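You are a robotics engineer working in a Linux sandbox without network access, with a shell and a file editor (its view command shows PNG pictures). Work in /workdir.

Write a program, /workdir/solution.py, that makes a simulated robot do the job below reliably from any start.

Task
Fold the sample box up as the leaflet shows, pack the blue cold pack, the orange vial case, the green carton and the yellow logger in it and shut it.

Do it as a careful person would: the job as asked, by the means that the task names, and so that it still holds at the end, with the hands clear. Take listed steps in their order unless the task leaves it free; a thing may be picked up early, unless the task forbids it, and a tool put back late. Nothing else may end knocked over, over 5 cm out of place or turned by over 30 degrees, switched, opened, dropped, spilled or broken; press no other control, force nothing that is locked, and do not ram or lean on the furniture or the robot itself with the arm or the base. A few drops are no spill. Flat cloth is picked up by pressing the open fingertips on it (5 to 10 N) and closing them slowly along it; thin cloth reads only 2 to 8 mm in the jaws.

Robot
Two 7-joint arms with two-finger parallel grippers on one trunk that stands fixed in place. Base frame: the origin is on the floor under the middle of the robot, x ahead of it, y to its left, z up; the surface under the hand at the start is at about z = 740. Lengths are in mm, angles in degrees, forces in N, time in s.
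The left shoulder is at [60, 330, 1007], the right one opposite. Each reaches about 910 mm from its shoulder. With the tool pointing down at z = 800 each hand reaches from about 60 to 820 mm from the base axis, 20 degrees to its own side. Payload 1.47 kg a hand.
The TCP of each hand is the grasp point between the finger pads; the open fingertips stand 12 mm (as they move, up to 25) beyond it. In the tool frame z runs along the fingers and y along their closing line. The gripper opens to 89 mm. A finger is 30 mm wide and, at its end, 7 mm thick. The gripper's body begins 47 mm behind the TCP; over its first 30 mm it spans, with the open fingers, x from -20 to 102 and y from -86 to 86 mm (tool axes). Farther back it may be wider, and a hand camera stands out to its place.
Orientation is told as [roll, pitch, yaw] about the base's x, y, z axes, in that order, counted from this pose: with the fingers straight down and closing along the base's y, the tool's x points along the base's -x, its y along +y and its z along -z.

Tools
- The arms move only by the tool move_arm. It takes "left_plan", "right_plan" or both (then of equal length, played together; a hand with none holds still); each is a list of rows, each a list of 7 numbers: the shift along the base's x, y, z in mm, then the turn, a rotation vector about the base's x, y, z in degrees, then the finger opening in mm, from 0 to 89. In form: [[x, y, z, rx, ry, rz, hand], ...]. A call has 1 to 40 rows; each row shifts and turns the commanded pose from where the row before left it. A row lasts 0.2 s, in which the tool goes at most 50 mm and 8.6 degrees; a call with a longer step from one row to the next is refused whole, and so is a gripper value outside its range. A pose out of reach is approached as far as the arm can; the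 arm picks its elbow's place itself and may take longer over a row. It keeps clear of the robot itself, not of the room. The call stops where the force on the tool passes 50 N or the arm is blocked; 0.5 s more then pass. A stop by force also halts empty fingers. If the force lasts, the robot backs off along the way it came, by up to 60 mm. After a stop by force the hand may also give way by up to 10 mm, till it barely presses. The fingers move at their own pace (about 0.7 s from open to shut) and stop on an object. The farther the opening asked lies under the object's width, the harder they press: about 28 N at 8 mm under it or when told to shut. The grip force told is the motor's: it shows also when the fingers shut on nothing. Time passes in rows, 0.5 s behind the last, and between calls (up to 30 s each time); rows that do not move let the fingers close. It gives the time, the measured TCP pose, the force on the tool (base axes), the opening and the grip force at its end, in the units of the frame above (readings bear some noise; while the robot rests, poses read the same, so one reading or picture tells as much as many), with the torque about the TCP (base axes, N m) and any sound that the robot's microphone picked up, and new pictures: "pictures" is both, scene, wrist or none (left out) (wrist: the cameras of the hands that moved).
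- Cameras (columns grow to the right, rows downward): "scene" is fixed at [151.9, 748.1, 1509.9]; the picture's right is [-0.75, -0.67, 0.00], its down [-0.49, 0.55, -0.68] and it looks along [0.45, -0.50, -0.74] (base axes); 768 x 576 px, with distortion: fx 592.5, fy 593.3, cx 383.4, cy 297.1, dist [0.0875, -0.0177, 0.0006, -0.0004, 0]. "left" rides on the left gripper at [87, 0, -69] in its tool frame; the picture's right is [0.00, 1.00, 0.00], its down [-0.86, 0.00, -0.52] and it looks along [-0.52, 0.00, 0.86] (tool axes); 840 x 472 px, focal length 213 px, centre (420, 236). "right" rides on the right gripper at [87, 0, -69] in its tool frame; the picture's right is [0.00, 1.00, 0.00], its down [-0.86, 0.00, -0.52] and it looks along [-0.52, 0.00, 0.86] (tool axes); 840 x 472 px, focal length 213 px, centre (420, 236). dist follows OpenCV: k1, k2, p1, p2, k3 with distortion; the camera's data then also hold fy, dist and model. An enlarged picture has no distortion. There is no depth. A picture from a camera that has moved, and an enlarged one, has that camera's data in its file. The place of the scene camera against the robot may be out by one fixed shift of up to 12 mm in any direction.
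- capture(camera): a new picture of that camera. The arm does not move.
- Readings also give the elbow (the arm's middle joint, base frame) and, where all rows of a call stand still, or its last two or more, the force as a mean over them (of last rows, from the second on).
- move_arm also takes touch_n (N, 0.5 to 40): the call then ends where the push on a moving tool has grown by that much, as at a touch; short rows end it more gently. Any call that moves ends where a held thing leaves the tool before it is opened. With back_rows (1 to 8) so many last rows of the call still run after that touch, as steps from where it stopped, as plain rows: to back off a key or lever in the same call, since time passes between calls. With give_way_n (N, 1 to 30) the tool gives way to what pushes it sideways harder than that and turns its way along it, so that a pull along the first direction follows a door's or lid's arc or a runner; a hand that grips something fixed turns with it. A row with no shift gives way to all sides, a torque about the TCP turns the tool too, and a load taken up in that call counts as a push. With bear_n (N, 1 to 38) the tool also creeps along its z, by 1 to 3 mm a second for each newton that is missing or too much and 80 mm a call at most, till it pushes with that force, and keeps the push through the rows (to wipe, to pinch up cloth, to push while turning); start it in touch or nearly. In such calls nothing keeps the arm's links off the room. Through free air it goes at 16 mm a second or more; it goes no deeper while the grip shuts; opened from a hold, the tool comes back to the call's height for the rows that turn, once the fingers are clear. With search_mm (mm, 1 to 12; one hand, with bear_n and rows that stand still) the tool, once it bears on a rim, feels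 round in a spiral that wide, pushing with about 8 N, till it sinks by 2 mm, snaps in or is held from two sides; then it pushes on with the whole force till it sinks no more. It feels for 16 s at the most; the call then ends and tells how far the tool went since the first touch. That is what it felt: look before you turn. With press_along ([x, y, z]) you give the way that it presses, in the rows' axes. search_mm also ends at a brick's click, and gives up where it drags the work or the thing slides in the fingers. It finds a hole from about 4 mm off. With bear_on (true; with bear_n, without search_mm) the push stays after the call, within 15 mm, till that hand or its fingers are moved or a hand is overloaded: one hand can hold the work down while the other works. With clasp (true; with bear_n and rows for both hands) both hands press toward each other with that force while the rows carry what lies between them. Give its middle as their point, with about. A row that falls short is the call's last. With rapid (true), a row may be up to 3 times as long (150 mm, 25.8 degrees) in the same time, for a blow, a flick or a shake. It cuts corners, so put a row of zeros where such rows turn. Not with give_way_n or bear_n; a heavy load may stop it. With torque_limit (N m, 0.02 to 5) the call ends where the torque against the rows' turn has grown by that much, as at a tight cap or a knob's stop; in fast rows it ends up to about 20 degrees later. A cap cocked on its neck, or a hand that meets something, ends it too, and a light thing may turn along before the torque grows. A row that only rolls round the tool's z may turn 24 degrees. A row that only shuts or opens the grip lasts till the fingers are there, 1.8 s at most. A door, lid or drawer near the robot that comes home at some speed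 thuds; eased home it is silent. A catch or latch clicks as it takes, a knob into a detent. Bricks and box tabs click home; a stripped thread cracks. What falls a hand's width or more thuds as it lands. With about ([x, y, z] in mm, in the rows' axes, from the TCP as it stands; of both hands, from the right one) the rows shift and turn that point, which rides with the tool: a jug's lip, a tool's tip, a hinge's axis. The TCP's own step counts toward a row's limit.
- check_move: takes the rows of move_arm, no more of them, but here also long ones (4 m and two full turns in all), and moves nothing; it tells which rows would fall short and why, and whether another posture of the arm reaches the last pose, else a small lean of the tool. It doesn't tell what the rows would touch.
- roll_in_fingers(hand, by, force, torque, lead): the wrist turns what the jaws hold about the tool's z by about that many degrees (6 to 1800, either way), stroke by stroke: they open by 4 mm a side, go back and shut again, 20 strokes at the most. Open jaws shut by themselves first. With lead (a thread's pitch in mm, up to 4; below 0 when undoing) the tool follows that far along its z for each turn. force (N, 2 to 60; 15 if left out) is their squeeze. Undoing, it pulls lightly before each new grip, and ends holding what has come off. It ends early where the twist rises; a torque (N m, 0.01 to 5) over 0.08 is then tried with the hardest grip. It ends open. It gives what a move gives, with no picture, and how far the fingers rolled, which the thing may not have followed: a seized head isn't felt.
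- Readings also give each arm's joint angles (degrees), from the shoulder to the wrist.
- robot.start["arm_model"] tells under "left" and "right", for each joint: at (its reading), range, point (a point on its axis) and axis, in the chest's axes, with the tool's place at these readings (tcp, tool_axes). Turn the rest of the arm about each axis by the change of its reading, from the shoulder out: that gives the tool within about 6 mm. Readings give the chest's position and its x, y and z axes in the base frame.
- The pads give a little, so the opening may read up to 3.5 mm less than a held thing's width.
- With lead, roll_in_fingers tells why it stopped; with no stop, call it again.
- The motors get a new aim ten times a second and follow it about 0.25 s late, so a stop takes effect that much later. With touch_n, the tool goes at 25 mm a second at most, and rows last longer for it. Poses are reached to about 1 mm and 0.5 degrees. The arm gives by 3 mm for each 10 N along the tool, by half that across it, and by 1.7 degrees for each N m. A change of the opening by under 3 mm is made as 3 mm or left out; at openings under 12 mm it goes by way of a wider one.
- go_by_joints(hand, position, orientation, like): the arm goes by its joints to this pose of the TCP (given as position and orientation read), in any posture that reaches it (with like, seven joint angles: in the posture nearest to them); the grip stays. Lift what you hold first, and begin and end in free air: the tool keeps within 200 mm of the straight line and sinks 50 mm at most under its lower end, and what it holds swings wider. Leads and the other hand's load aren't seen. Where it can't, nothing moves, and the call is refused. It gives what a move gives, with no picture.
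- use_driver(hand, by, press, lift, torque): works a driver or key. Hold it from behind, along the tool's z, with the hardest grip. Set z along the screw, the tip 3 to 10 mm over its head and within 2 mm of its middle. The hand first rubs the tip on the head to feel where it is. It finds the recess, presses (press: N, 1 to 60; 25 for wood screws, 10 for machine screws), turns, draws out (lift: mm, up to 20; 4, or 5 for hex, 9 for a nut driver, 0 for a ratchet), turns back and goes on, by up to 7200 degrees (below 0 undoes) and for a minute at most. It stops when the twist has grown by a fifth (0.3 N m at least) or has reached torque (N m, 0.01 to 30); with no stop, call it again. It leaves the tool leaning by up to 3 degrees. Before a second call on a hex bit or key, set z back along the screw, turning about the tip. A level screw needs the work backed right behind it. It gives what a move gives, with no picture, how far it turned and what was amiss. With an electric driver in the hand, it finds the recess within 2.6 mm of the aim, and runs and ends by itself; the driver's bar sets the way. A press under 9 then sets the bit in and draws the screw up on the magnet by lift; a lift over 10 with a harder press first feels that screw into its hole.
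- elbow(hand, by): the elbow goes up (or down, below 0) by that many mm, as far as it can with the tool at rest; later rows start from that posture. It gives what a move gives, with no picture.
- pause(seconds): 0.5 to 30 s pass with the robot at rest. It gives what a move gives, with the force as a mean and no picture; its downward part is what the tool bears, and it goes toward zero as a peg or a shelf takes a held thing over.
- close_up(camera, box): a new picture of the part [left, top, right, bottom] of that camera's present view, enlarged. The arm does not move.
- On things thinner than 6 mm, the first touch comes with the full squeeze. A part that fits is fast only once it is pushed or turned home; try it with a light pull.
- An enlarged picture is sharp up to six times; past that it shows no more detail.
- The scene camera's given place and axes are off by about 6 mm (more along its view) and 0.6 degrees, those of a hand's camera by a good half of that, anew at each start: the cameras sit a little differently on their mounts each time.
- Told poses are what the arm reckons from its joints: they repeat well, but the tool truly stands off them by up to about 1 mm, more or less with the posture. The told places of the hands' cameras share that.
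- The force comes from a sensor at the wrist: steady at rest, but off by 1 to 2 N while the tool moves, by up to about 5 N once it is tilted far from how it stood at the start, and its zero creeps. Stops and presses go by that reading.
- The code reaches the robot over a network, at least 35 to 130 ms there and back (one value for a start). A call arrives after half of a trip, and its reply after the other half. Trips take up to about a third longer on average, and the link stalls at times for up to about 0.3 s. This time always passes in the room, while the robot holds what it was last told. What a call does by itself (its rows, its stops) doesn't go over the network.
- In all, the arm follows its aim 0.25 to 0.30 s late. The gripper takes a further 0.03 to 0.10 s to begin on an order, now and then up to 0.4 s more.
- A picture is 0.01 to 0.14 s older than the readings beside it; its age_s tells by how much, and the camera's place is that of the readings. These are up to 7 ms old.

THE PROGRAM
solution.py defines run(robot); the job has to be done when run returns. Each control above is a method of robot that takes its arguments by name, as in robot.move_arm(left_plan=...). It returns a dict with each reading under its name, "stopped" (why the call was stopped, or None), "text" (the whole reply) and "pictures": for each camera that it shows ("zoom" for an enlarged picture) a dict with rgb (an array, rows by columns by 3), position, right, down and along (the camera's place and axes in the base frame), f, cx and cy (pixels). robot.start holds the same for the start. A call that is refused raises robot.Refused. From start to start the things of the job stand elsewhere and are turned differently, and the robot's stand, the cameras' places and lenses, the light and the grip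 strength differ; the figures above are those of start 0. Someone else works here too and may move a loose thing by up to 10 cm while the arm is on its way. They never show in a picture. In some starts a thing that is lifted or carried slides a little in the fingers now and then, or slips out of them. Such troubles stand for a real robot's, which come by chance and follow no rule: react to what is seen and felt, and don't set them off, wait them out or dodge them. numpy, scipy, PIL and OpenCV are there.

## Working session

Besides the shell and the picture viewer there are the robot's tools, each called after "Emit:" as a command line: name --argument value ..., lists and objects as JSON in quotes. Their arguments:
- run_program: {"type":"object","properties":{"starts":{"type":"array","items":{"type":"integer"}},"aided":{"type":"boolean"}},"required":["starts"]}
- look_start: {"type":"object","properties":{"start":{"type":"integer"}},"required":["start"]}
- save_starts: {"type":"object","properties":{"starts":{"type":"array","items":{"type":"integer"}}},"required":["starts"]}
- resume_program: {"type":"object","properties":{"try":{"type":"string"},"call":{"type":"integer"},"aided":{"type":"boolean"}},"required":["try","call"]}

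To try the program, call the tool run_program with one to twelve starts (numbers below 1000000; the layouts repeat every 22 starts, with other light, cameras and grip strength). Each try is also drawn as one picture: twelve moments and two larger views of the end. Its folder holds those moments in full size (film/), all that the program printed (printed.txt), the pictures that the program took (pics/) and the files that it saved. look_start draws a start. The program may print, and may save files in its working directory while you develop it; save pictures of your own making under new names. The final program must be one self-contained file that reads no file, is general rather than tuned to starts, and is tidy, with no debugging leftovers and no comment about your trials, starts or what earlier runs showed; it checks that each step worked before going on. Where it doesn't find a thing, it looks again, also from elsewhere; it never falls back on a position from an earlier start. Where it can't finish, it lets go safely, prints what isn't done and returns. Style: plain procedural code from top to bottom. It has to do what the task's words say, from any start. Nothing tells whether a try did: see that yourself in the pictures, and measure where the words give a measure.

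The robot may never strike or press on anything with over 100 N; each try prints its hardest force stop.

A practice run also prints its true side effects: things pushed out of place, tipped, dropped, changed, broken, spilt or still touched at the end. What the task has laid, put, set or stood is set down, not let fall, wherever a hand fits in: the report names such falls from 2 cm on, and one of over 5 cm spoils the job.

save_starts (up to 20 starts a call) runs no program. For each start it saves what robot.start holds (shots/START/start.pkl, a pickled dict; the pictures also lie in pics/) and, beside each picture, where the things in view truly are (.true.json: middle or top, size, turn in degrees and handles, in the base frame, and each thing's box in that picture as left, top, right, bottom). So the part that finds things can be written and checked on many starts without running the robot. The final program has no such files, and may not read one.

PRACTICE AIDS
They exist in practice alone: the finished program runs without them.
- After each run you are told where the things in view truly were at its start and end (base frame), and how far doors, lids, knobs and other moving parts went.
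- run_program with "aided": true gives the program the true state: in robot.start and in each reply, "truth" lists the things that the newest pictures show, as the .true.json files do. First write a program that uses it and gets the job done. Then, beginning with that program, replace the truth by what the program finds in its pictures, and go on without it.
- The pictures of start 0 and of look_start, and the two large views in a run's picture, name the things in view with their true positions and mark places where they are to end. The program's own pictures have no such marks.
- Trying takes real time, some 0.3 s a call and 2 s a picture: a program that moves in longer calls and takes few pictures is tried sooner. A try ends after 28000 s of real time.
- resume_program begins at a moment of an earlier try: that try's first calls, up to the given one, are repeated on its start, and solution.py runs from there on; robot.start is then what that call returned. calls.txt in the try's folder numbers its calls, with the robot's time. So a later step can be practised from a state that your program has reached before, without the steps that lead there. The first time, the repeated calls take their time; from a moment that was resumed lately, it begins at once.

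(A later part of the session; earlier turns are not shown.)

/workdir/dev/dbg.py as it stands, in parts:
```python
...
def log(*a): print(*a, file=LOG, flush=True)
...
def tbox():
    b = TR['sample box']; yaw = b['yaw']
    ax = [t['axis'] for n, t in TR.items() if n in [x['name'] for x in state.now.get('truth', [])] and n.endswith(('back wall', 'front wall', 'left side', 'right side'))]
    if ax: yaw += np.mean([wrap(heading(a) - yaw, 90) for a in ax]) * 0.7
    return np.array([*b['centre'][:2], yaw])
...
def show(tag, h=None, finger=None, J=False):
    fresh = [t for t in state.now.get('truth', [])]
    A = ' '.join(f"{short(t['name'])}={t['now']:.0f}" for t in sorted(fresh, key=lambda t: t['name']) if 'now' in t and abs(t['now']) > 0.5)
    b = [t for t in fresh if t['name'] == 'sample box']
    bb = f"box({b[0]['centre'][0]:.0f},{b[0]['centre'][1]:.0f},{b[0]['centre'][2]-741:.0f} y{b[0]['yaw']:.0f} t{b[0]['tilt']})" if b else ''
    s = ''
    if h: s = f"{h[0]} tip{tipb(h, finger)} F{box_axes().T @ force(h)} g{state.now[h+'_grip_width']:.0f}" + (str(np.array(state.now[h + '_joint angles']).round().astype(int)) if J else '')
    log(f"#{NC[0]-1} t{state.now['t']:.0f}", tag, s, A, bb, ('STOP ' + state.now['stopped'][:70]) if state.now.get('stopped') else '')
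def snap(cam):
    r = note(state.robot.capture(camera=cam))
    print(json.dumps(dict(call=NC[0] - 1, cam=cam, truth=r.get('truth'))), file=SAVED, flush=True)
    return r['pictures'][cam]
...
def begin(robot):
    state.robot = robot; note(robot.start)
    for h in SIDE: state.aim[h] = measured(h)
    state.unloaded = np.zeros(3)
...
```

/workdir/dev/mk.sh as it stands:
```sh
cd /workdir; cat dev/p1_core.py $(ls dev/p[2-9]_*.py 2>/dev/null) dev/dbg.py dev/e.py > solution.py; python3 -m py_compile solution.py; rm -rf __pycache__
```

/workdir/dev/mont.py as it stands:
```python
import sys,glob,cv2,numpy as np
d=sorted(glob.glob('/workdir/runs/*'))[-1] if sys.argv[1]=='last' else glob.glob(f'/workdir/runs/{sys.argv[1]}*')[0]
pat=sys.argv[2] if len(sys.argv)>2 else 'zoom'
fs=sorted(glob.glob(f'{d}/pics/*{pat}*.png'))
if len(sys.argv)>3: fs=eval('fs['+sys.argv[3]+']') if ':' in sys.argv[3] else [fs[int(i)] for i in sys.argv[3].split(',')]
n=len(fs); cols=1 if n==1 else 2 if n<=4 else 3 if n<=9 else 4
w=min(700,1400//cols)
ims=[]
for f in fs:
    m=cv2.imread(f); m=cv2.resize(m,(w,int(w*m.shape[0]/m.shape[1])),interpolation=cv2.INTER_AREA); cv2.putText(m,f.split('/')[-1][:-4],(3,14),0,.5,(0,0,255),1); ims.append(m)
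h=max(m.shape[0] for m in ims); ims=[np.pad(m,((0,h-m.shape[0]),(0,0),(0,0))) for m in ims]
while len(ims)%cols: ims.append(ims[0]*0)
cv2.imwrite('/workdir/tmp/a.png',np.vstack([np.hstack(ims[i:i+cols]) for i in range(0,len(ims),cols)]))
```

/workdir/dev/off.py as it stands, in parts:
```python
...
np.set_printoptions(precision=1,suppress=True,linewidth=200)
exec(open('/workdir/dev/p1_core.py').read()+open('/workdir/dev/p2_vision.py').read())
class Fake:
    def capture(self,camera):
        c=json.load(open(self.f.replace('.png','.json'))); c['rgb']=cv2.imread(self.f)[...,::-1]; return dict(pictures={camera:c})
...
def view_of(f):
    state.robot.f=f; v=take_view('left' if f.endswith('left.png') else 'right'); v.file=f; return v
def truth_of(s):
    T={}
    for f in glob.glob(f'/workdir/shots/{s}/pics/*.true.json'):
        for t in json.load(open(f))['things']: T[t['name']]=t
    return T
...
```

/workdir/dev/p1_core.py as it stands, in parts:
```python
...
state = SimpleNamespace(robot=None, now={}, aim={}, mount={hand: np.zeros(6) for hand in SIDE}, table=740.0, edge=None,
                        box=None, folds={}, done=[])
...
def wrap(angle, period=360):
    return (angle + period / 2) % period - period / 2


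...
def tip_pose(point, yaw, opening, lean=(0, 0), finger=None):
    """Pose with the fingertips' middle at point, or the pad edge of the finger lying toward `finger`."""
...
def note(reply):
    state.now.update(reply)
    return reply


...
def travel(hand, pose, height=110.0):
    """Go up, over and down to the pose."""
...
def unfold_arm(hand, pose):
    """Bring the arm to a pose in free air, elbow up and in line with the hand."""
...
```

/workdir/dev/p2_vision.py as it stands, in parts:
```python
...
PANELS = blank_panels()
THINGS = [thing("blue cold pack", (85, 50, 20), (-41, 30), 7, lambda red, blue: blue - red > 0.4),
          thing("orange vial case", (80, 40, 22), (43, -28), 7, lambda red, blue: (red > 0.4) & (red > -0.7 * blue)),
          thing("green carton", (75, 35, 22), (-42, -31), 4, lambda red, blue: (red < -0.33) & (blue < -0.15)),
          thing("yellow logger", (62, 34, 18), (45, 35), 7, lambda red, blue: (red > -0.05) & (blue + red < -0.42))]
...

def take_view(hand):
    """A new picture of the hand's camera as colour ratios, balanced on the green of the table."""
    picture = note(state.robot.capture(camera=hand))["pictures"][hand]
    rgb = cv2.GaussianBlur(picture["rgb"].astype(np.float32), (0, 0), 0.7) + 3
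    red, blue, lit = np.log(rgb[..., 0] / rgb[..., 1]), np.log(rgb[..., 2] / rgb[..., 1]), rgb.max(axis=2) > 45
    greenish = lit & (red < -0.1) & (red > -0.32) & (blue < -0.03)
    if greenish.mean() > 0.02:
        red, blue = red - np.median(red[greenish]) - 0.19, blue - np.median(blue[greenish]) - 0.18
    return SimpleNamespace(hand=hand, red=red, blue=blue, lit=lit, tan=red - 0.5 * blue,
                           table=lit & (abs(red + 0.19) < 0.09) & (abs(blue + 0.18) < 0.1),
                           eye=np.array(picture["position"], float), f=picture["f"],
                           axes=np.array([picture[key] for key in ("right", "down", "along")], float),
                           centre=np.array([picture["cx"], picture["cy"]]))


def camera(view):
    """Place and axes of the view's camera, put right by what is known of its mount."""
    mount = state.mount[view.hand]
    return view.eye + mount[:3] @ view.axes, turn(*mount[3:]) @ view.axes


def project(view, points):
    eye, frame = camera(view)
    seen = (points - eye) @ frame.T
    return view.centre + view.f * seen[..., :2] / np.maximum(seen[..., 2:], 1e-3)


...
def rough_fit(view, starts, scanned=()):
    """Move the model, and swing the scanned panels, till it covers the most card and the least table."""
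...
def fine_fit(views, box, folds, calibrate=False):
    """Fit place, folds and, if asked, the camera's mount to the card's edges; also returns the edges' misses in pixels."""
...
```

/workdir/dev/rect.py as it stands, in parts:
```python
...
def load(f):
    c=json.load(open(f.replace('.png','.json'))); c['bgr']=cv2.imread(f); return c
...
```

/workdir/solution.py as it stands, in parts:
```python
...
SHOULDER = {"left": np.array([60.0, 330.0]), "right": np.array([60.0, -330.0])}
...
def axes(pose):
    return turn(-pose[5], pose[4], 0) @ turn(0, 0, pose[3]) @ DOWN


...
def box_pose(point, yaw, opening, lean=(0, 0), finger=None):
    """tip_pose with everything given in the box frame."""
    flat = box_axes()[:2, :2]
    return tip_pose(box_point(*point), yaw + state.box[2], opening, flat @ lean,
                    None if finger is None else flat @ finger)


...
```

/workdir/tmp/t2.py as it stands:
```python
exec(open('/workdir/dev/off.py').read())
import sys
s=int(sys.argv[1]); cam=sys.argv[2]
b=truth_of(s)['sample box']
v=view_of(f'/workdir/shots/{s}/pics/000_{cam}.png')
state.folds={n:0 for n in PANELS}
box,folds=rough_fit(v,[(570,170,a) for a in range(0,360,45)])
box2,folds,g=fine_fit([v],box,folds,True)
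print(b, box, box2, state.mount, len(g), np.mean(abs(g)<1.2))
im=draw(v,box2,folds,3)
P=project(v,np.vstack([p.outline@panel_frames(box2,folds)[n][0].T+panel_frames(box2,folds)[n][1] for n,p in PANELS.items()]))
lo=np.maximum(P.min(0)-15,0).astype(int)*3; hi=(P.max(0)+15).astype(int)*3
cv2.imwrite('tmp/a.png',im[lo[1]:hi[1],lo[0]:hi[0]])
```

View /workdir/tmp/a.png

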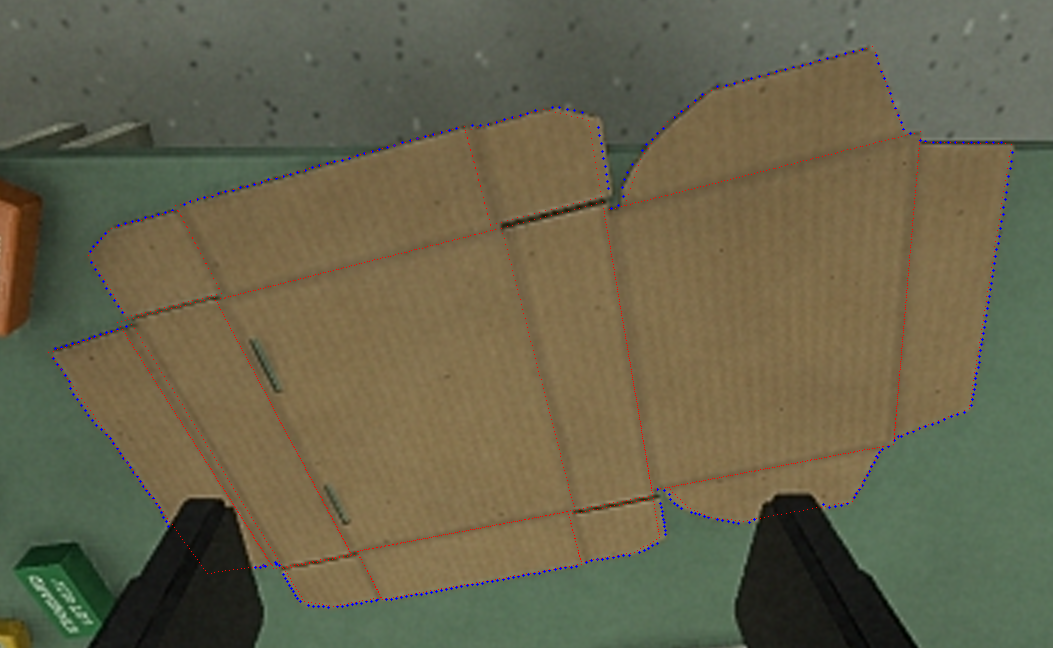

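```bash
cd /workdir; cat > tmp/t3.py <<'E'
exec(open('/workdir/dev/off.py').read())
E=[]
for s in list(range(20))+[22,23,24,25]:
    b=truth_of(s)['sample box']; o=f'{s:2d}'
    for cam in('left','right'):
        v=view_of(f'/workdir/shots/{s}/pics/000_{cam}.png'); t=time.time()
        v.centre=v.centre-0.5
        state.folds={n:0 for n in PANELS}; state.mount[cam]=np.zeros(6)
        box,folds=rough_fit(v,[(*b['centre'][:2],b['yaw'])])
        box2,folds,g=fine_fit([v],box,folds)
        box3,folds,g3=fine_fit([v],box,folds,True)
        e=lambda q:np.r_[q[:2]-b['centre'][:2],wrap(q[2]-b['yaw'])]
        o+=f" | {e(box2)} {e(box3)} n{len(g3)} {np.mean(abs(g3)<1.2):.2f} {state.mount[cam]}"
        E.append(np.r_[e(box2),e(box3),state.mount[cam]])
    print(o)
np.set_printoptions(precision=2)
print(np.mean(E,0),np.std(E,0))
E
python3 tmp/t3.py 2>&1 | tail -30; python3 tmp/t2.py 25 left
```

```text
numpy/_core/fromnumeric.py:3860: RuntimeWarning: Mean of empty slice.
  return _methods._mean(a, axis=axis, dtype=dtype,
numpy/_core/_methods.py:144: RuntimeWarning: invalid value encountered in scalar divide
  ret = ret.dtype.type(ret / rcount)
 0 | [ 2.3 -8.   0.3] [ 1.8 -3.4  0.3] n379 0.93 [-0.   0.6 -4.1  0.1 -0.1 -0.1] | [-1.4 -3.3  0.3] [-1.1 -1.1  0.3] n356 0.92 [ 0.   0.8 -2.2  0.   0.   0. ]
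 1 | [-2.   3.1 -0.1] [ 1.9  1.2 -0.1] n397 0.90 [ 0.  -0.5  5.4  0.3 -0.  -0. ] | [-1.3 -6.8 -0.6] [-0.4 -4.  -0.7] n331 0.90 [-0.   0.3 -0.4  0.1 -0.1 -0. ]
 2 | [-2.2  0.3  0.4] [ 2.  -1.6  0.5] n373 0.90 [ 0.  -0.8  2.5  0.6  0.1  0.1] | [ 2.1  6.7 -0. ] [ 1.8 -5.6 -0. ] n370 0.92 [ 0.  -0.2  0.3 -0.2  0.5  0.1]
 3 | [-6.3  5.7 -0.2] [-1.1 -4.5 -0.1] n400 0.92 [ 0.  -0.5  6.   0.3  0.4  0.1] | [1.7 0.1 0.5] [ 1.5 -4.7  0.6] n356 0.91 [ 0.  -0.3  0.6  0.   0.3  0.1]
 4 | [-2.8 -5.3  0.4] [-0.7 -8.2  0.3] n380 0.91 [ 0.  -0.5  5.7  0.1  0.5  0.1] | [ 0.1 -1.   0.2] [-2.6 -3.9  0.4] n278 0.91 [ 0.   0.6 -1.2 -0.4  0.2  0.1]
 5 | [-0.7  3.5 -0.1] [3.8 1.6 0. ] n347 0.89 [ 0.  -0.8  2.3  0.5  0.1  0.1] | [-1.8 -7.1  0.3] [-2.  -7.   0.2] n297 0.87 [ 0.  -0.7  1.6 -0.  -0.2 -0.1]
 6 | [-4.2 -5.5 -0.1] [-2.1 -6.4 -0.1] n378 0.92 [ 0.   0.5 -0.9  0.2  0.1  0.1] | [-2.9  1.3  0.1] [-2.2  0.9  0.1] n356 0.95 [ 0.  -0.2  0.4  0.1  0.   0. ]
 7 | [-5.5  1.1  0.6] [5.1 5.  0.4] n405 0.90 [-0.  -0.5  7.   0.9 -0.3 -0.1] | [-3.6  3.9  0.2] [ 0.3 -2.8 -0.3] n396 0.93 [ 0.  -0.3  0.5  0.2  0.6  0.1]
 8 | [ 1.4 -3.7 -0.1] [ 4.6 -5.2 -0. ] n392 0.91 [ 0.  -0.8  2.1  0.3  0.   0. ] | [-1.  -7.9  0.1] [-3.8  0.8 -0.7] n171 0.90 [-0.   0.8 -2.3 -0.6 -0.6 -0.1]
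 9 | [-4.4 -5.5  0.4] [-4.4 -7.9  0.4] n403 0.92 [ 0.   0.6 -4.4  0.1  0.4  0.1] | [-2.4 -3.8 -0.1] [-3.  -6.3  0. ] n296 0.93 [ 0.  -0.4  0.8 -0.1  0.1  0.1]
10 | [-5.7  0.9  0.3] [-2.2 -5.   0.4] n369 0.92 [ 0.  -0.7  3.3  0.4  0.5  0.1] | [1.4 5.5 0.1] [ 0.6 -6.2  0.1] n352 0.92 [ 0.   0.6 -1.2 -0.1  0.5  0.1]
11 | [-1.4 -6.4 -0.2] [ 4.1 -6.  -0. ] n391 0.91 [ 0.  -0.7  3.3  0.6 -0.1 -0.1] | [-1.3 -3.3 -0.1] [ 5.2 -5.9  0.4] n278 0.93 [ 0.  -0.6  5.2  1.   0.1  0. ]
12 | [-2.3 10.   0.5] [6.  2.7 0.8] n346 0.91 [ 0.  -0.2 14.   0.7  0.   0. ] | [-8.3 -6.7  0.5] [-6.9 -2.9  0.3] n305 0.90 [-0.  -0.1  0.1  0.2 -0.3 -0.1]
13 | [0.8 0.4 0.6] [ 3.1 -1.5  0.7] n385 0.92 [ 0.   0.4 -0.8  0.2  0.3  0.1] | [1.4 5.6 0.5] [-0.9 -2.   0.6] n367 0.92 [ 0.  -0.5  1.1 -0.2  0.1  0.1]
14 | [ 0.  -2.6  0.8] [ 3.  -3.8  0.8] n387 0.90 [ 0.  -0.6  4.3  0.2 -0.1 -0.1] | [-1.9 -3.1  0.7] [-2.2 -3.5  0.7] n235 0.92 [ 0.   0.4 -0.7 -0.   0.1  0.1]
15 | [ 1.5 -0.7  0.2] [ 3.4 -4.   0.3] n371 0.90 [ 0.  -0.5  5.1  0.  -0.  -0. ] | [-1.5 -7.5  0.7] [-3.2 -1.4  0.5] n360 0.93 [-0.   0.7 -3.7 -0.2 -0.1 -0.1]
16 | [-3.8 -4.4 -0. ] [-3.6 -5.1 -0. ] n384 0.91 [ 0.   0.8 -2.1  0.   0.1  0. ] | [-5.5  0.2  0.7] [-6.6 -2.3  0.7] n358 0.96 [ 0.   0.1 -0.1 -0.1  0.1  0.1]
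17 | [0.1 8.5 0.2] [ 3.4 -3.   0.1] n391 0.91 [ 0.  -0.4  8.4  0.1  0.6  0.1] | [-3.2 -1.9  0.5] [-3.5  1.1  0.4] n370 0.94 [-0.   0.3 -0.6 -0.1 -0.2 -0.1]
18 | [-1.4 -3.9  0.1] [ 1.4 -3.9  0.1] n375 0.92 [-0.  -0.7  3.1  0.3 -0.1 -0. ] | [-10.8  -3.4   0.8] [-7.9 -2.9  0.9] n362 0.90 [ 0.  -0.5  0.9  0.4 -0.  -0. ]
19 | [3.1 2.1 0.4] [ 4.6 -8.   0.1] n402 0.91 [ 0.  -0.5  1.   0.3  1.1  0. ] | [ -1.5 -10.2   0.3] [-0.1 -8.6  0.3] n392 0.94 [ 0.   0.6 -1.4  0.2  0.   0. ]
22 | [0.9 3.5 0. ] [ 3.8 -4.8  0.1] n397 0.92 [ 0.  -0.4  7.4  0.1  0.3  0.1] | [-0.7  2.7  0. ] [ 0.6 -2.   0.2] n352 0.91 [ 0.   0.5 -1.   0.1  0.3  0.1]
23 | [ 1.2  1.7 -0.5] [ 5.8 -0.4 -0.3] n377 0.92 [ 0.  -0.6  4.2  0.5  0.1  0.1] | [ 3.6 -0.2 -0.9] [ 2.6 -4.6 -0.6] n303 0.89 [ 0.  -0.7  3.4 -0.1  0.2  0.1]
24 | [-2.4  0.2  0.2] [ 0.5 -3.6  0.2] n398 0.90 [ 0.  -0.8  2.7  0.4  0.3  0.1] | [-2.4 -6.6  0.3] [-1.  -5.1  0.1] n315 0.89 [ 0.   0.5 -0.9  0.1 -0.1 -0. ]
25 | [8. 2. 1.] [8. 2. 1.] n0 nan [0. 0. 0. 0. 0. 0.] | [ 0.4 -4.   0.5] [ 1.3 -7.7  0.5] n391 0.92 [ 0.   0.7 -1.6  0.1  0.3  0.1]
[-1.38 -1.12  0.22  0.39 -3.37  0.23  0.01 -0.11  1.52  0.16  0.13  0.03] [3.16 4.69 0.37 3.54 3.08 0.37 0.01 0.54 3.52 0.3  0.28 0.07]
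{'name': 'sample box', 'centre': [503.0, 209.0, 741.0], 'size': [203.0, 163.0, 3.0], 'yaw': 8.0, 'tilt': 0, 'foot_top_z': [740.0, 743.0], 'box': [368, 155, 471, 267]} [514. 208.   9.] [514. 208.   9.] {'left': array([0., 0., 0., 0., 0., 0.]), 'right': array([0., 0., 0., 0., 0., 0.])} 0 nan
numpy/_core/fromnumeric.py:3860: RuntimeWarning: Mean of empty slice.
  return _methods._mean(a, axis=axis, dtype=dtype,
numpy/_core/_methods.py:144: RuntimeWarning: invalid value encountered in scalar divide
  ret = ret.dtype.type(ret / rcount)
```

View /workdir/tmp/a.png

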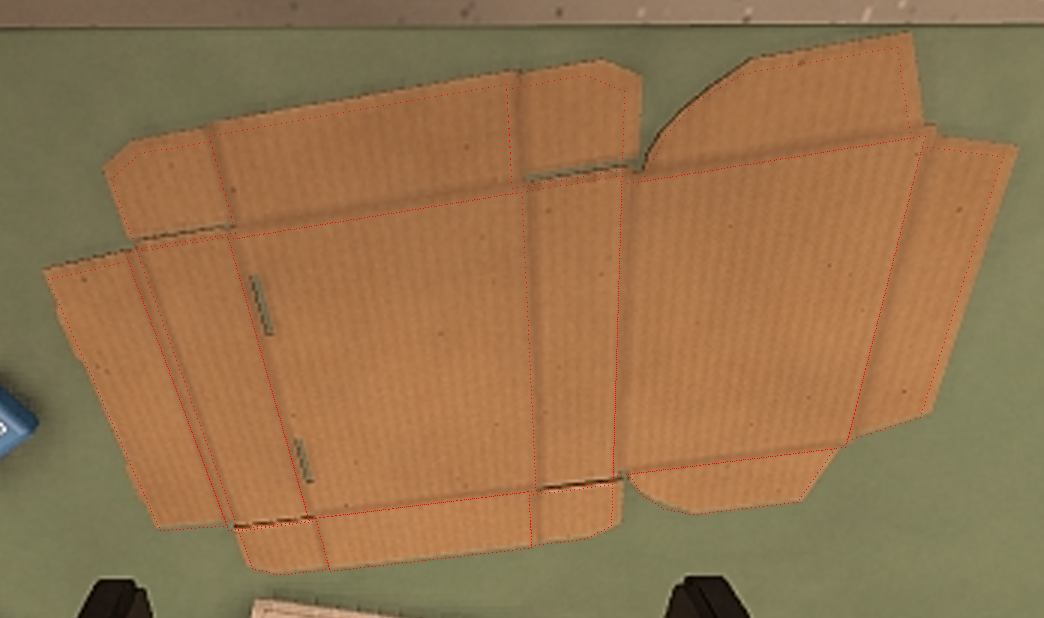

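```bash
cd /workdir; cat > tmp/t4.py <<'E'
exec(open('/workdir/dev/off.py').read())
np.set_printoptions(precision=2)
def ch(rgb): 
    rgb=np.median(rgb.reshape(-1,3),0)+3; return np.log(rgb[[0,2]]/rgb[1])
R=[]
for s in list(range(20))+[22,23,24,25]:
    T=truth_of(s); b=T['sample box']
    for cam in('left','right'):
        v=view_of(f'/workdir/shots/{s}/pics/000_{cam}.png'); rgb=cv2.imread(v.file)[...,::-1].astype(float)
        g=ch(rgb[425:465,300:540])
        def at(p,r=2):
            q=project(v,np.array(p,float)).round().astype(int)
            if not(r<q[0]<840-r and r<q[1]<380): return np.full(2,np.nan)
            return ch(rgb[q[1]-r:q[1]+r+1,q[0]-r:q[0]+r+1])
        c=at(b['centre'],6)
        red,blue=np.log((rgb[...,0]+3)/(rgb[...,1]+3))-g[0],np.log((rgb[...,2]+3)/(rgb[...,1]+3))-g[1]
        m=(red<-0.1)&(red>-0.45)&(blue<0)&(rgb.max(2)>45)
        t=np.array([np.median(red[m]),np.median(blue[m])])
        R.append(np.r_[g,t,c-g,c-g-t,m.mean(),np.median(rgb[425:465,300:540])])
        if s in(0,1,2,3,25,12): print(s,cam,R[-1])
R=np.array(R); print(np.nanmin(R,0)); print(np.nanmax(R,0)); print(np.nanmean(R,0)); print(np.nanstd(R,0))
E
python3 tmp/t4.py
```

```text
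0 left [ -0.04  -0.02  -0.17  -0.17   0.17  -0.3    0.34  -0.14   0.29 162.  ]
0 right [  0.01  -0.03  -0.17  -0.16   0.16  -0.3    0.33  -0.14   0.19 133.  ]
1 left [ -0.01  -0.03  -0.19  -0.13   0.17  -0.27   0.36  -0.14   0.24 114.  ]
1 right [ -0.03  -0.02  -0.18  -0.14   0.16  -0.29   0.34  -0.15   0.2  148.  ]
2 left [ -0.03  -0.04  -0.19  -0.17   0.17  -0.32   0.36  -0.15   0.18 134.  ]
2 right [  0.03  -0.05  -0.19  -0.17   0.17  -0.3    0.37  -0.13   0.13 132.  ]
3 left [ -0.04   0.01  -0.17  -0.15   0.18  -0.29   0.35  -0.14   0.26 140.  ]
3 right [ -0.03  -0.01  -0.17  -0.15   0.18  -0.29   0.35  -0.13   0.2  159.  ]
12 left [  0.09  -0.12  -0.26  -0.04   0.1   -0.17   0.36  -0.13   0.25 146.  ]
12 right [ -0.01  -0.04  -0.17  -0.1    0.17  -0.25   0.34  -0.15   0.24 152.  ]
25 left [  0.22  -0.19  -0.2   -0.13   0.15  -0.28   0.35  -0.15   0.25 114.  ]
25 right [ 0.03 -0.09 -0.18 -0.12  0.17 -0.26  0.36 -0.14  0.21 91.  ]
[-0.05 -0.19 -0.26 -0.17  0.1  -0.32  0.33 -0.15  0.12 91.  ]
[  0.22   0.05  -0.15  -0.04   0.2   -0.17   0.37  -0.13   0.4  182.  ]
[  0.01  -0.05  -0.18  -0.14   0.16  -0.28   0.34  -0.14   0.21 131.96]
[ 0.05  0.04  0.02  0.02  0.01  0.02  0.01  0.01  0.05 20.37]
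```

```bash
cd /workdir; cat > tmp/t5.py <<'E'
exec(open('/workdir/dev/off.py').read())
import pickle
for s in list(range(20))+[22,23,24,25]:
    T=truth_of(s); b=T['sample box']; state.box=np.array([*b['centre'][:2],b['yaw']])
    if abs(b['yaw'])>90: state.box[2]-=180
    def wr(h,p): 
        w=p[:3]-272*axes(p)[:,2]; return np.linalg.norm(w-[*SHOULDER[h],1007])
    o=[wr('right',box_pose((u,v,3),-270,50,(0,-l))) for u,v,l in((0,-50,25),(-30,-50,25),(-30,-125,25),(-30,-125,30))]
    l=[wr('left',box_pose((-160,25,3),270,89,(-3,0),(-1,0))),wr('left',box_pose((-60,25,10),270,30,(-5,0),(-1,0)))]
    it=' '.join(f"{n[0]}({t['centre'][0]:.0f},{t['centre'][1]:.0f})" for n,t in sorted(T.items()) if not n.startswith('sample'))
    print(s,b['centre'],b['yaw'],np.round(o),np.round(l),it)
E
python3 tmp/t5.py; python3 -c "
import json
T=json.load(open('/workdir/shots/2/pics/000_scene.true.json'))['things']; print([t['name'] for t in T])"; grep -n "check_move" -r runs/*/calls.txt | head -3; grep -l "check_move" runs/*/solution.py | head
```

```text
0 [603.0, 249.0, 741.0] 14.0 [714. 687. 662. 656.] [420. 476.] b(544,-255) g(608,-47) o(453,-21) y(711,16)
1 [634.0, 112.0, 741.0] 21.0 [695. 665. 666. 668.] [505. 547.] b(660,-182) g(480,-244) o(542,-132) y(550,-245)
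2 [575.0, 99.0, 741.0] 14.0 [615. 585. 575. 574.] [451. 495.] b(610,-240) g(722,-162) o(466,-117) y(777,-251)
3 [503.0, 209.0, 741.0] 8.0 [594. 568. 533. 524.] [332. 386.] b(540,-72) g(419,-120) o(736,-145) y(466,-248)
4 [542.0, 142.0, 741.0] -6.0 [552. 529. 483. 471.] [386. 444.] b(798,-50) g(440,-171) o(607,-126) y(495,-304)
5 [613.0, 224.0, 741.0] 36.0 [775. 745. 754. 758.] [463. 499.] b(447,39) g(469,-68) o(512,-199) y(583,-95)
6 [602.0, 100.0, 741.0] -9.0 [576. 552. 510. 498.] [457. 516.] b(828,-143) g(605,-155) o(685,-290) y(840,-252)
7 [563.0, 126.0, 741.0] 142.0 [508. 502. 428. 406.] [429. 485.] b(679,-302) g(697,-182) o(547,-218) y(490,-370)
8 [478.0, 212.0, 741.0] 36.0 [657. 627. 629. 632.] [346. 375.] b(482,-88) g(400,-224) o(522,-257) y(579,-121)
9 [533.0, 197.0, 741.0] 3.0 [597. 573. 533. 523.] [361. 418.] b(535,-140) g(734,-71) o(677,-252) y(482,-61)
10 [598.0, 76.0, 741.0] -5.0 [572. 546. 512. 504.] [465. 521.] b(768,-186) g(631,-201) o(507,-241) y(538,-358)
11 [650.0, 103.0, 741.0] 34.0 [746. 716. 735. 742.] [545. 574.] b(496,-368) g(783,-328) o(490,-168) y(721,-183)
12 [644.0, 158.0, 741.0] 12.0 [697. 668. 651. 648.] [484. 536.] b(471,-207) g(674,-107) o(582,-134) y(719,-210)
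13 [614.0, 238.0, 741.0] 6.0 [695. 669. 635. 626.] [430. 488.] b(632,-161) g(784,-194) o(637,-349) y(604,-51)
14 [596.0, 205.0, 741.0] 24.0 [714. 684. 678. 677.] [436. 481.] b(560,-101) g(457,-140) o(777,-74) y(673,-67)
15 [618.0, 61.0, 741.0] 14.0 [640. 610. 606. 607.] [508. 551.] b(573,-275) g(712,-212) o(832,-109) y(678,-340)
16 [579.0, 56.0, 741.0] -31.0 [490. 476. 410. 391.] [460. 520.] b(673,-195) g(776,-100) o(776,-221) y(524,-207)
17 [562.0, 330.0, 741.0] 0.0 [698. 677. 626. 611.] [373. 434.] b(593,0) g(747,14) o(475,-64) y(715,-94)
18 [639.0, 51.0, 741.0] 29.0 [702. 672. 690. 697.] [555. 584.] b(565,-183) g(734,-221) o(515,-317) y(616,-257)
19 [496.0, 255.0, 741.0] -2.0 [595. 574. 521. 506.] [311. 371.] b(653,-217) g(547,-43) o(599,-128) y(797,-39)
22 [604.0, 249.0, 741.0] 14.0 [715. 687. 663. 657.] [421. 477.] b(544,-255) g(608,-47) o(453,-21) y(711,16)
23 [634.0, 112.0, 741.0] 21.0 [695. 665. 666. 668.] [505. 547.] b(660,-182) g(480,-244) o(542,-132) y(550,-245)
24 [575.0, 99.0, 741.0] 14.0 [615. 585. 575. 574.] [451. 495.] b(610,-240) g(722,-162) o(466,-117) y(777,-251)
25 [503.0, 209.0, 741.0] 8.0 [594. 568. 533. 524.] [332. 386.] b(540,-72) g(419,-120) o(736,-145) y(466,-248)
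['sample box', 'blue cold pack', 'sample box inside', 'orange vial case', 'green carton', 'yellow logger', 'sample box left back ear', 'sample box left side', 'sample box back wall', 'sample box left lid wing', 'sample box lid', 'sample box left front ear', 'sample box front wall', 'sample box wall top', 'sample box right back ear', 'sample box lid flap']
```

```bash
cd /workdir
python3 - <<'E'
import re
p='/workdir/dev/p2_vision.py'; s=open(p).read()
a=s.index('def take_view'); b=s.index('def camera(view)')
s=s[:a]+'''def take_view(hand):
    """A new picture of the hand's camera as colour ratios, balanced on the grey gripper and then on the green table."""
    picture = note(state.robot.capture(camera=hand))["pictures"][hand]
    rgb = cv2.GaussianBlur(picture["rgb"].astype(np.float32), (0, 0), 0.7) + 3
    grey = np.median(rgb[425:465, 300:540], axis=(0, 1))
    rgb = rgb * (130 / grey)
    red, blue, lit = np.log(rgb[..., 0] / rgb[..., 1]), np.log(rgb[..., 2] / rgb[..., 1]), rgb.max(axis=2) > 45
    greenish = lit & (abs(red + 0.2) < 0.11) & (abs(blue + 0.12) < 0.14)
    if greenish.mean() > 0.02:
        red, blue = red - np.median(red[greenish]) - 0.19, blue - np.median(blue[greenish]) - 0.15
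    return SimpleNamespace(hand=hand, red=red, blue=blue, lit=lit, tan=red - 0.5 * blue,
                           table=lit & (abs(red + 0.19) < 0.09) & (abs(blue + 0.15) < 0.1),
                           eye=np.array(picture["position"], float), f=picture["f"],
                           axes=np.array([picture[key] for key in ("right", "down", "along")], float),
                           centre=np.array([picture["cx"], picture["cy"]]) - 0.5)


'''+s[b:]
open(p,'w').write(s)
E
cat > dev/e.py <<'E'
def run(robot):
    begin(robot)
    unfold_arm('left', tip_pose(np.array([500,260,980.]),270,89)); unfold_arm('right', tip_pose(np.array([480,-200,980.]),-270,89))
    v=take_view('left'); state.folds={n:0 for n in PANELS}
    state.box,_=rough_fit(v,[(570,170,a) for a in range(0,360,45)]); log(state.box, tbox())
    x,y=min(state.box[0],580),np.clip(state.box[1],120,280)
    for yaw,z,d in((90,170,(0,30)),(180,130,(0,30)),(270,170,(-20,30))):
        travel('left',tip_pose(np.array([x+d[0],y+d[1],740.+z]),yaw,89)); snap('left'); show('L','left',J=True)
    travel('left',tip_pose(np.array([450,480,960.]),270,89))
    for yaw,p in((-90,(560,-20,200)),(-180,(620,-150,240)),(-270,(560,-100,240))):
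        travel('right',tip_pose(np.array(p)+[0,0,740.],yaw,89)); snap('right'); show('R','right',J=True)
E
mv dev/p4_pack.py dev/old_pack.py; sh dev/mk.sh
```

```text
(no output)
```

Emit:
run_program --starts '[5,7,12,25]' --aided true

```text
start 5: the program ran to its end; ended at 38 s after 16 calls; force stops 0; side effects: none; picture: runs/034_start5/film.png
truly, at the start (base frame, mm): sample box middle [613.0, 224.0, 741.0], turned 36.0 degrees; blue cold pack middle [447.0, 39.0, 750.0], turned -171.0 degrees; sample box inside top [612.0, 226.0, 743.0], turned 36.0 degrees; orange vial case middle [512.0, -199.0, 751.0], turned -123.0 degrees; green carton middle [469.0, -68.0, 751.0], turned -95.0 degrees; yellow logger middle [583.0, -95.0, 749.0], turned -79.0 degrees; sample box back wall middle [549.0, 312.0, 741.0], turned to -0.0 degrees (shut 90.0, open 0.0); sample box lid middle [489.0, 395.0, 741.0], turned to 0.0 degrees (shut 90.0, open 0.0); sample box right back ear middle [653.0, 387.0, 741.0], turned to 0.0 degrees (shut 90.0, open 0.0); sample box left back ear middle [446.0, 236.0, 741.0], turned to 0.0 degrees (shut 90.0, open 0.0); sample box right side middle [717.0, 300.0, 741.0], turned to 0.0 degrees (shut 90.0, open 0.0); sample box right lid wing middle [582.0, 467.0, 741.0], turned to 0.0 degrees (shut 90.0, open 0.0); sample box left side middle [510.0, 149.0, 741.0], turned to 0.0 degrees (shut 90.0, open 0.0); sample box left lid wing middle [392.0, 329.0, 741.0], turned to 0.0 degrees (shut 90.0, open 0.0); sample box left front ear middle [573.0, 62.0, 741.0], turned to -0.0 degrees (shut 90.0, open 0.0); sample box front wall middle [677.0, 137.0, 741.0], turned to -0.0 degrees (shut 90.0, open 0.0)
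truly, at the end (base frame, mm): sample box middle [613.0, 224.0, 741.0], turned 36.0 degrees; blue cold pack middle [447.0, 39.0, 750.0], turned -171.0 degrees; sample box inside top [612.0, 226.0, 743.0], turned 36.0 degrees; orange vial case middle [512.0, -199.0, 751.0], turned -123.0 degrees; green carton middle [469.0, -68.0, 751.0], turned -95.0 degrees; yellow logger middle [583.0, -95.0, 749.0], turned -79.0 degrees; sample box lid flap middle [431.0, 475.0, 741.0], turned to 0.0 degrees (shut 90.0, open 0.0); sample box lid middle [489.0, 395.0, 741.0], turned to 0.0 degrees (shut 90.0, open 0.0); sample box right lid wing middle [582.0, 467.0, 741.0], turned to 0.0 degrees (shut 90.0, open 0.0); sample box left lid wing middle [392.0, 329.0, 741.0], turned to 0.0 degrees (shut 90.0, open 0.0); sample box left front ear middle [573.0, 62.0, 741.0], turned to -0.0 degrees (shut 90.0, open 0.0); sample box back wall middle [549.0, 312.0, 741.0], turned to -0.0 degrees (shut 90.0, open 0.0); sample box right back ear middle [653.0, 387.0, 741.0], turned to 0.0 degrees (shut 90.0, open 0.0); sample box left back ear middle [446.0, 236.0, 741.0], turned to 0.0 degrees (shut 90.0, open 0.0); sample box inner wall middle [712.0, 89.0, 741.0], turned to -0.0 degrees (shut 90.0, open 0.0); sample box wall top middle [695.0, 113.0, 741.0], turned to -0.0 degrees (shut 90.0, open 0.0)
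truly, parts that move: sample box back wall turns from 90 (shut) to 0 (open) degrees: -0 at the start, -0 to -0 on the way, -0 at the end; sample box lid turns from 90 (shut) to 0 (open) degrees: 0 at the start, 0 to 0 on the way, 0 at the end; sample box right back ear turns from 90 (shut) to 0 (open) degrees: 0 at the start, 0 to 0 on the way, 0 at the end; sample box left back ear turns from 90 (shut) to 0 (open) degrees: 0 at the start, 0 to 0 on the way, 0 at the end; sample box right side turns from 90 (shut) to 0 (open) degrees: 0 at the start, 0 to 0 on the way, 0 at the end; sample box right lid wing turns from 90 (shut) to 0 (open) degrees: 0 at the start, 0 to 0 on the way, 0 at the end; sample box left side turns from 90 (shut) to 0 (open) degrees: 0 at the start, 0 to 0 on the way, 0 at the end; sample box left lid wing turns from 90 (shut) to 0 (open) degrees: 0 at the start, 0 to 0 on the way, 0 at the end

start 7: the program ran to its end; ended at 37 s after 16 calls; force stops 0; side effects: none; picture: runs/034_start7/film.png
truly, at the start (base frame, mm): sample box middle [563.0, 126.0, 741.0], turned 142.0 degrees; blue cold pack middle [679.0, -302.0, 750.0], turned 102.0 degrees; sample box inside top [562.0, 124.0, 743.0], turned 142.0 degrees; orange vial case middle [547.0, -218.0, 751.0], turned 65.0 degrees; green carton middle [697.0, -182.0, 751.0], turned -150.0 degrees; yellow logger middle [490.0, -370.0, 749.0], turned 8.0 degrees; sample box right back ear middle [396.0, 119.0, 741.0], turned to 0.0 degrees (shut 90.0, open 0.0); sample box right lid wing middle [339.0, 28.0, 741.0], turned to 0.0 degrees (shut 90.0, open 0.0); sample box back wall middle [497.0, 40.0, 741.0], turned to -0.0 degrees (shut 90.0, open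 0.0); sample box lid middle [434.0, -41.0, 741.0], turned to -0.0 degrees (shut 90.0, open 0.0); sample box lid flap middle [373.0, -119.0, 741.0], turned to 0.0 degrees (shut 90.0, open 0.0); sample box right side middle [461.0, 204.0, 741.0], turned to 0.0 degrees (shut 90.0, open 0.0); sample box left lid wing middle [524.0, -116.0, 741.0], turned to 0.0 degrees (shut 90.0, open 0.0); sample box left back ear middle [598.0, -38.0, 741.0], turned to 0.0 degrees (shut 90.0, open 0.0); sample box right front ear middle [527.0, 289.0, 741.0], turned to -0.0 degrees (shut 90.0, open 0.0); sample box left side middle [664.0, 47.0, 741.0], turned to 0.0 degrees (shut 90.0, open 0.0)
truly, at the end (base frame, mm): sample box middle [563.0, 126.0, 741.0], turned 142.0 degrees; blue cold pack middle [679.0, -302.0, 750.0], turned 102.0 degrees; sample box inside top [562.0, 124.0, 743.0], turned 142.0 degrees; orange vial case middle [547.0, -218.0, 751.0], turned 65.0 degrees; green carton middle [697.0, -182.0, 751.0], turned -150.0 degrees; yellow logger middle [490.0, -370.0, 749.0], turned 8.0 degrees; sample box left lid wing middle [524.0, -116.0, 741.0], turned to 0.0 degrees (shut 90.0, open 0.0); sample box left back ear middle [598.0, -38.0, 741.0], turned to 0.0 degrees (shut 90.0, open 0.0); sample box lid middle [434.0, -41.0, 741.0], turned to -0.0 degrees (shut 90.0, open 0.0); sample box back wall middle [497.0, 40.0, 741.0], turned to -0.0 degrees (shut 90.0, open 0.0); sample box left side middle [664.0, 47.0, 741.0], turned to 0.0 degrees (shut 90.0, open 0.0); sample box right front ear middle [527.0, 289.0, 741.0], turned to -0.0 degrees (shut 90.0, open 0.0); sample box lid flap middle [373.0, -119.0, 741.0], turned to 0.0 degrees (shut 90.0, open 0.0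); sample box right lid wing middle [339.0, 28.0, 741.0], turned to 0.0 degrees (shut 90.0, open 0.0); sample box right side middle [461.0, 204.0, 741.0], turned to 0.0 degrees (shut 90.0, open 0.0); sample box right back ear middle [396.0, 119.0, 741.0], turned to 0.0 degrees (shut 90.0, open 0.0)
truly, parts that move: sample box right back ear turns from 90 (shut) to 0 (open) degrees: 0 at the start, 0 to 0 on the way, 0 at the end; sample box right lid wing turns from 90 (shut) to 0 (open) degrees: 0 at the start, 0 to 0 on the way, 0 at the end; sample box back wall turns from 90 (shut) to 0 (open) degrees: -0 at the start, -0 to -0 on the way, -0 at the end; sample box lid turns from 90 (shut) to 0 (open) degrees: -0 at the start, -0 to -0 on the way, -0 at the end; sample box lid flap turns from 90 (shut) to 0 (open) degrees: 0 at the start, 0 to 0 on the way, 0 at the end; sample box right side turns from 90 (shut) to 0 (open) degrees: 0 at the start, 0 to 0 on the way, 0 at the end; sample box left lid wing turns from 90 (shut) to 0 (open) degrees: 0 at the start, 0 to 0 on the way, 0 at the end; sample box left back ear turns from 90 (shut) to 0 (open) degrees: 0 at the start, 0 to 0 on the way, 0 at the end

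start 12: the program ran to its end; ended at 37 s after 16 calls; force stops 0; side effects: none; picture: runs/034_start12/film.png
truly, at the start (base frame, mm): sample box middle [644.0, 158.0, 741.0], turned 12.0 degrees; blue cold pack middle [471.0, -207.0, 750.0], turned 90.0 degrees; sample box inside top [644.0, 160.0, 743.0], turned 12.0 degrees; orange vial case middle [582.0, -134.0, 751.0], turned 67.0 degrees; green carton middle [674.0, -107.0, 751.0], turned -29.0 degrees; yellow logger middle [719.0, -210.0, 749.0], turned 161.0 degrees; sample box left back ear middle [497.0, 236.0, 741.0], turned to 0.0 degrees (shut 90.0, open 0.0); sample box left side middle [519.0, 131.0, 741.0], turned to 0.0 degrees (shut 90.0, open 0.0); sample box left lid wing middle [485.0, 343.0, 741.0], turned to 0.0 degrees (shut 90.0, open 0.0); sample box back wall middle [622.0, 264.0, 741.0], turned to -0.0 degrees (shut 90.0, open 0.0); sample box lid middle [600.0, 365.0, 741.0], turned to 0.0 degrees (shut 90.0, open 0.0); sample box left front ear middle [542.0, 26.0, 741.0], turned to -0.0 degrees (shut 90.0, open 0.0); sample box front wall middle [667.0, 52.0, 741.0], turned to -0.0 degrees (shut 90.0, open 0.0); sample box lid flap middle [580.0, 461.0, 741.0], turned to 0.0 degrees (shut 90.0, open 0.0); sample box wall top middle [673.0, 23.0, 741.0], turned to -0.0 degrees (shut 90.0, open 0.0); sample box right back ear middle [747.0, 290.0, 741.0], turned to 0.0 degrees (shut 90.0, open 0.0)
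truly, at the end (base frame, mm): sample box middle [644.0, 158.0, 741.0], turned 12.0 degrees; blue cold pack middle [471.0, -207.0, 750.0], turned 90.0 degrees; sample box inside top [644.0, 160.0, 743.0], turned 12.0 degrees; orange vial case middle [582.0, -134.0, 751.0], turned 67.0 degrees; green carton middle [674.0, -107.0, 751.0], turned -29.0 degrees; yellow logger middle [719.0, -210.0, 749.0], turned 161.0 degrees; sample box lid flap middle [580.0, 461.0, 741.0], turned to 0.0 degrees (shut 90.0, open 0.0); sample box left lid wing middle [485.0, 343.0, 741.0], turned to 0.0 degrees (shut 90.0, open 0.0); sample box left front ear middle [542.0, 26.0, 741.0], turned to -0.0 degrees (shut 90.0, open 0.0); sample box inner wall middle [679.0, -6.0, 741.0], turned to -0.0 degrees (shut 90.0, open 0.0); sample box lid middle [600.0, 365.0, 741.0], turned to 0.0 degrees (shut 90.0, open 0.0); sample box wall top middle [673.0, 23.0, 741.0], turned to -0.0 degrees (shut 90.0, open 0.0); sample box front wall middle [667.0, 52.0, 741.0], turned to -0.0 degrees (shut 90.0, open 0.0); sample box left back ear middle [497.0, 236.0, 741.0], turned to 0.0 degrees (shut 90.0, open 0.0); sample box left side middle [519.0, 131.0, 741.0], turned to 0.0 degrees (shut 90.0, open 0.0); sample box back wall middle [622.0, 264.0, 741.0], turned to -0.0 degrees (shut 90.0, open 0.0)
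truly, parts that move: sample box left back ear turns from 90 (shut) to 0 (open) degrees: 0 at the start, 0 to 0 on the way, 0 at the end; sample box left side turns from 90 (shut) to 0 (open) degrees: 0 at the start, 0 to 0 on the way, 0 at the end; sample box left lid wing turns from 90 (shut) to 0 (open) degrees: 0 at the start, 0 to 0 on the way, 0 at the end; sample box back wall turns from 90 (shut) to 0 (open) degrees: -0 at the start, -0 to -0 on the way, -0 at the end; sample box lid turns from 90 (shut) to 0 (open) degrees: 0 at the start, 0 to 0 on the way, 0 at the end; sample box left front ear turns from 90 (shut) to 0 (open) degrees: -0 at the start, -0 to -0 on the way, -0 at the end; sample box front wall turns from 90 (shut) to 0 (open) degrees: -0 at the start, -0 to -0 on the way, -0 at the end; sample box lid flap turns from 90 (shut) to 0 (open) degrees: 0 at the start, 0 to 0 on the way, 0 at the end

start 25: the program ran to its end; ended at 37 s after 16 calls; force stops 0; side effects: none; picture: runs/034_start25/film.png
truly, at the start (base frame, mm): sample box middle [503.0, 209.0, 741.0], turned 8.0 degrees; blue cold pack middle [540.0, -72.0, 750.0], turned -56.0 degrees; sample box inside top [503.0, 210.0, 743.0], turned 8.0 degrees; orange vial case middle [736.0, -145.0, 751.0], turned 52.0 degrees; green carton middle [419.0, -120.0, 751.0], turned 38.0 degrees; yellow logger middle [466.0, -248.0, 749.0], turned 24.0 degrees; sample box left side middle [376.0, 190.0, 741.0], turned to 0.0 degrees (shut 90.0, open 0.0); sample box left back ear middle [360.0, 296.0, 741.0], turned to 0.0 degrees (shut 90.0, open 0.0); sample box left front ear middle [392.0, 84.0, 741.0], turned to -0.0 degrees (shut 90.0, open 0.0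); sample box back wall middle [487.0, 316.0, 741.0], turned to -0.0 degrees (shut 90.0, open 0.0); sample box front wall middle [519.0, 102.0, 741.0], turned to -0.0 degrees (shut 90.0, open 0.0); sample box wall top middle [523.0, 72.0, 741.0], turned to -0.0 degrees (shut 90.0, open 0.0); sample box inner wall middle [527.0, 43.0, 741.0], turned to -0.0 degrees (shut 90.0, open 0.0); sample box left lid wing middle [355.0, 404.0, 741.0], turned to 0.0 degrees (shut 90.0, open 0.0); sample box right side middle [630.0, 228.0, 741.0], turned to 0.0 degrees (shut 90.0, open 0.0); sample box lid middle [472.0, 418.0, 741.0], turned to 0.0 degrees (shut 90.0, open 0.0)
truly, at the end (base frame, mm): sample box middle [503.0, 209.0, 741.0], turned 8.0 degrees; blue cold pack middle [540.0, -72.0, 750.0], turned -56.0 degrees; sample box inside top [503.0, 210.0, 743.0], turned 8.0 degrees; orange vial case middle [736.0, -145.0, 751.0], turned 52.0 degrees; green carton middle [419.0, -120.0, 751.0], turned 38.0 degrees; yellow logger middle [466.0, -248.0, 749.0], turned 24.0 degrees; sample box lid flap middle [457.0, 515.0, 741.0], turned to 0.0 degrees (shut 90.0, open 0.0); sample box lid middle [472.0, 418.0, 741.0], turned to 0.0 degrees (shut 90.0, open 0.0); sample box left lid wing middle [355.0, 404.0, 741.0], turned to 0.0 degrees (shut 90.0, open 0.0); sample box right lid wing middle [587.0, 438.0, 741.0], turned to 0.0 degrees (shut 90.0, open 0.0); sample box back wall middle [487.0, 316.0, 741.0], turned to -0.0 degrees (shut 90.0, open 0.0); sample box inner wall middle [527.0, 43.0, 741.0], turned to -0.0 degrees (shut 90.0, open 0.0); sample box wall top middle [523.0, 72.0, 741.0], turned to -0.0 degrees (shut 90.0, open 0.0); sample box left back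 ear middle [360.0, 296.0, 741.0], turned to 0.0 degrees (shut 90.0, open 0.0); sample box right back ear middle [614.0, 334.0, 741.0], turned to 0.0 degrees (shut 90.0, open 0.0); sample box front wall middle [519.0, 102.0, 741.0], turned to -0.0 degrees (shut 90.0, open 0.0)
truly, parts that move: sample box left side turns from 90 (shut) to 0 (open) degrees: 0 at the start, 0 to 0 on the way, 0 at the end; sample box left back ear turns from 90 (shut) to 0 (open) degrees: 0 at the start, 0 to 0 on the way, 0 at the end; sample box left front ear turns from 90 (shut) to 0 (open) degrees: -0 at the start, -0 to -0 on the way, -0 at the end; sample box back wall turns from 90 (shut) to 0 (open) degrees: -0 at the start, -0 to -0 on the way, -0 at the end; sample box front wall turns from 90 (shut) to 0 (open) degrees: -0 at the start, -0 to -0 on the way, -0 at the end; sample box wall top turns from 90 (shut) to 0 (open) degrees: -0 at the start, -0 to -0 on the way, -0 at the end; sample box inner wall turns from 90 (shut) to 0 (open) degrees: -0 at the start, -0 to -0 on the way, -0 at the end; sample box left lid wing turns from 90 (shut) to 0 (open) degrees: 0 at the start, 0 to 0 on the way, 0 at the end
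```

```bash
cd /workdir; cat runs/034_start5/log.txt; ls runs/034_start5/pics | head -30; python3 dev/mont.py 034_start5 "_" ; cat > tmp/t6.py <<'E'
exec(open('/workdir/dev/off.py').read())
np.set_printoptions(precision=2)
for d in sorted(glob.glob('runs/034*')):
    s=int(d.split('start')[1]); T=truth_of(s)
    for f in sorted(glob.glob(d+'/pics/*right.png'))[-2:]:
        v=view_of(f); o=''
        for it in THINGS:
            t=T[it.name]; q=project(v,np.array(t['centre'])+[0,0,10]).round().astype(int)
            if not(12<q[0]<828 and 12<q[1]<380): continue
            w=(slice(q[1]-5,q[1]+6),slice(q[0]-5,q[0]+6)); r,b=v.red[w].ravel(),v.blue[w].ravel(); k=np.argsort(r*r+b*b)[-20:]
            o+=f" {it.name[0]}({r[k].mean():.2f},{b[k].mean():.2f})"
        print(s,o)
E
python3 tmp/t6.py
```

```text
[616.  222.   35.5] [613. 224.  36.]
#5 t17 L l tip[-11.   46.  171.1] F[ 0.   0.2 -0.3] g89[  5  13   4 108  -1  59 -81]  box(613,224,0 y36 t0) 
#7 t20 L l tip[-11.3  45.3 129.6] F[ 0.5 -0.1  0. ] g89[ 13  16  -5 111   2  53   7]  box(613,224,0 y36 t0) 
#9 t24 L l tip[-28.   56.7 170.7] F[ 0.6 -0.4 -0.8] g89[ 22  10 -14 113   2  58  97]  box(613,224,0 y36 t0) 
#12 t32 R r tip[-185.9 -165.   200.4] F[0.3 0.  0.2] g89[ 18  25  18  88  -8  69 -53]  box(613,224,0 y36 t0) 
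#14 t35 R r tip[-212.9 -305.7  240.1] F[-0.  -0.2 -0.4] g89[17 23  2 83 -1 74 18]  box(613,224,0 y36 t0) 
#16 t38 R r tip[-232.4 -229.9  240.3] F[ 0.1 -0.1  0.1] g89[ 30  15  -6  94   2  71 114]  box(613,224,0 y36 t0) 
000_left.json
000_left.png
000_right.json
000_right.png
000_scene.json
000_scene.png
005_left.json
005_left.png
008_left.json
008_left.png
010_left.json
010_left.png
013_left.json
013_left.png
017_right.json
017_right.png
019_right.json
019_right.png
022_right.json
022_right.png
12  b(-0.63,0.38) o(0.57,-0.89) g(-0.39,-0.26) y(0.09,-0.59)
12  b(-0.65,0.40) o(0.46,-0.45) g(-0.46,-0.29) y(0.21,-1.34)
25  b(-0.68,0.42) o(0.38,-0.34) g(-0.62,-0.43) y(0.21,-1.24)
25  b(-0.25,0.26) o(0.55,-0.77) g(-0.78,-0.50) y(0.22,-1.44)
5  b(-0.50,0.36) o(0.56,-0.81) g(-0.37,-0.27) y(0.20,-1.38)
5  b(-0.59,0.41) o(0.56,-0.73) g(-0.57,-0.41) y(0.16,-0.59)
7  b(-0.37,0.29) o(0.58,-0.84) g(-0.38,-0.27) y(0.21,-1.26)
7  o(0.41,-0.33) g(-0.79,-0.48)
```

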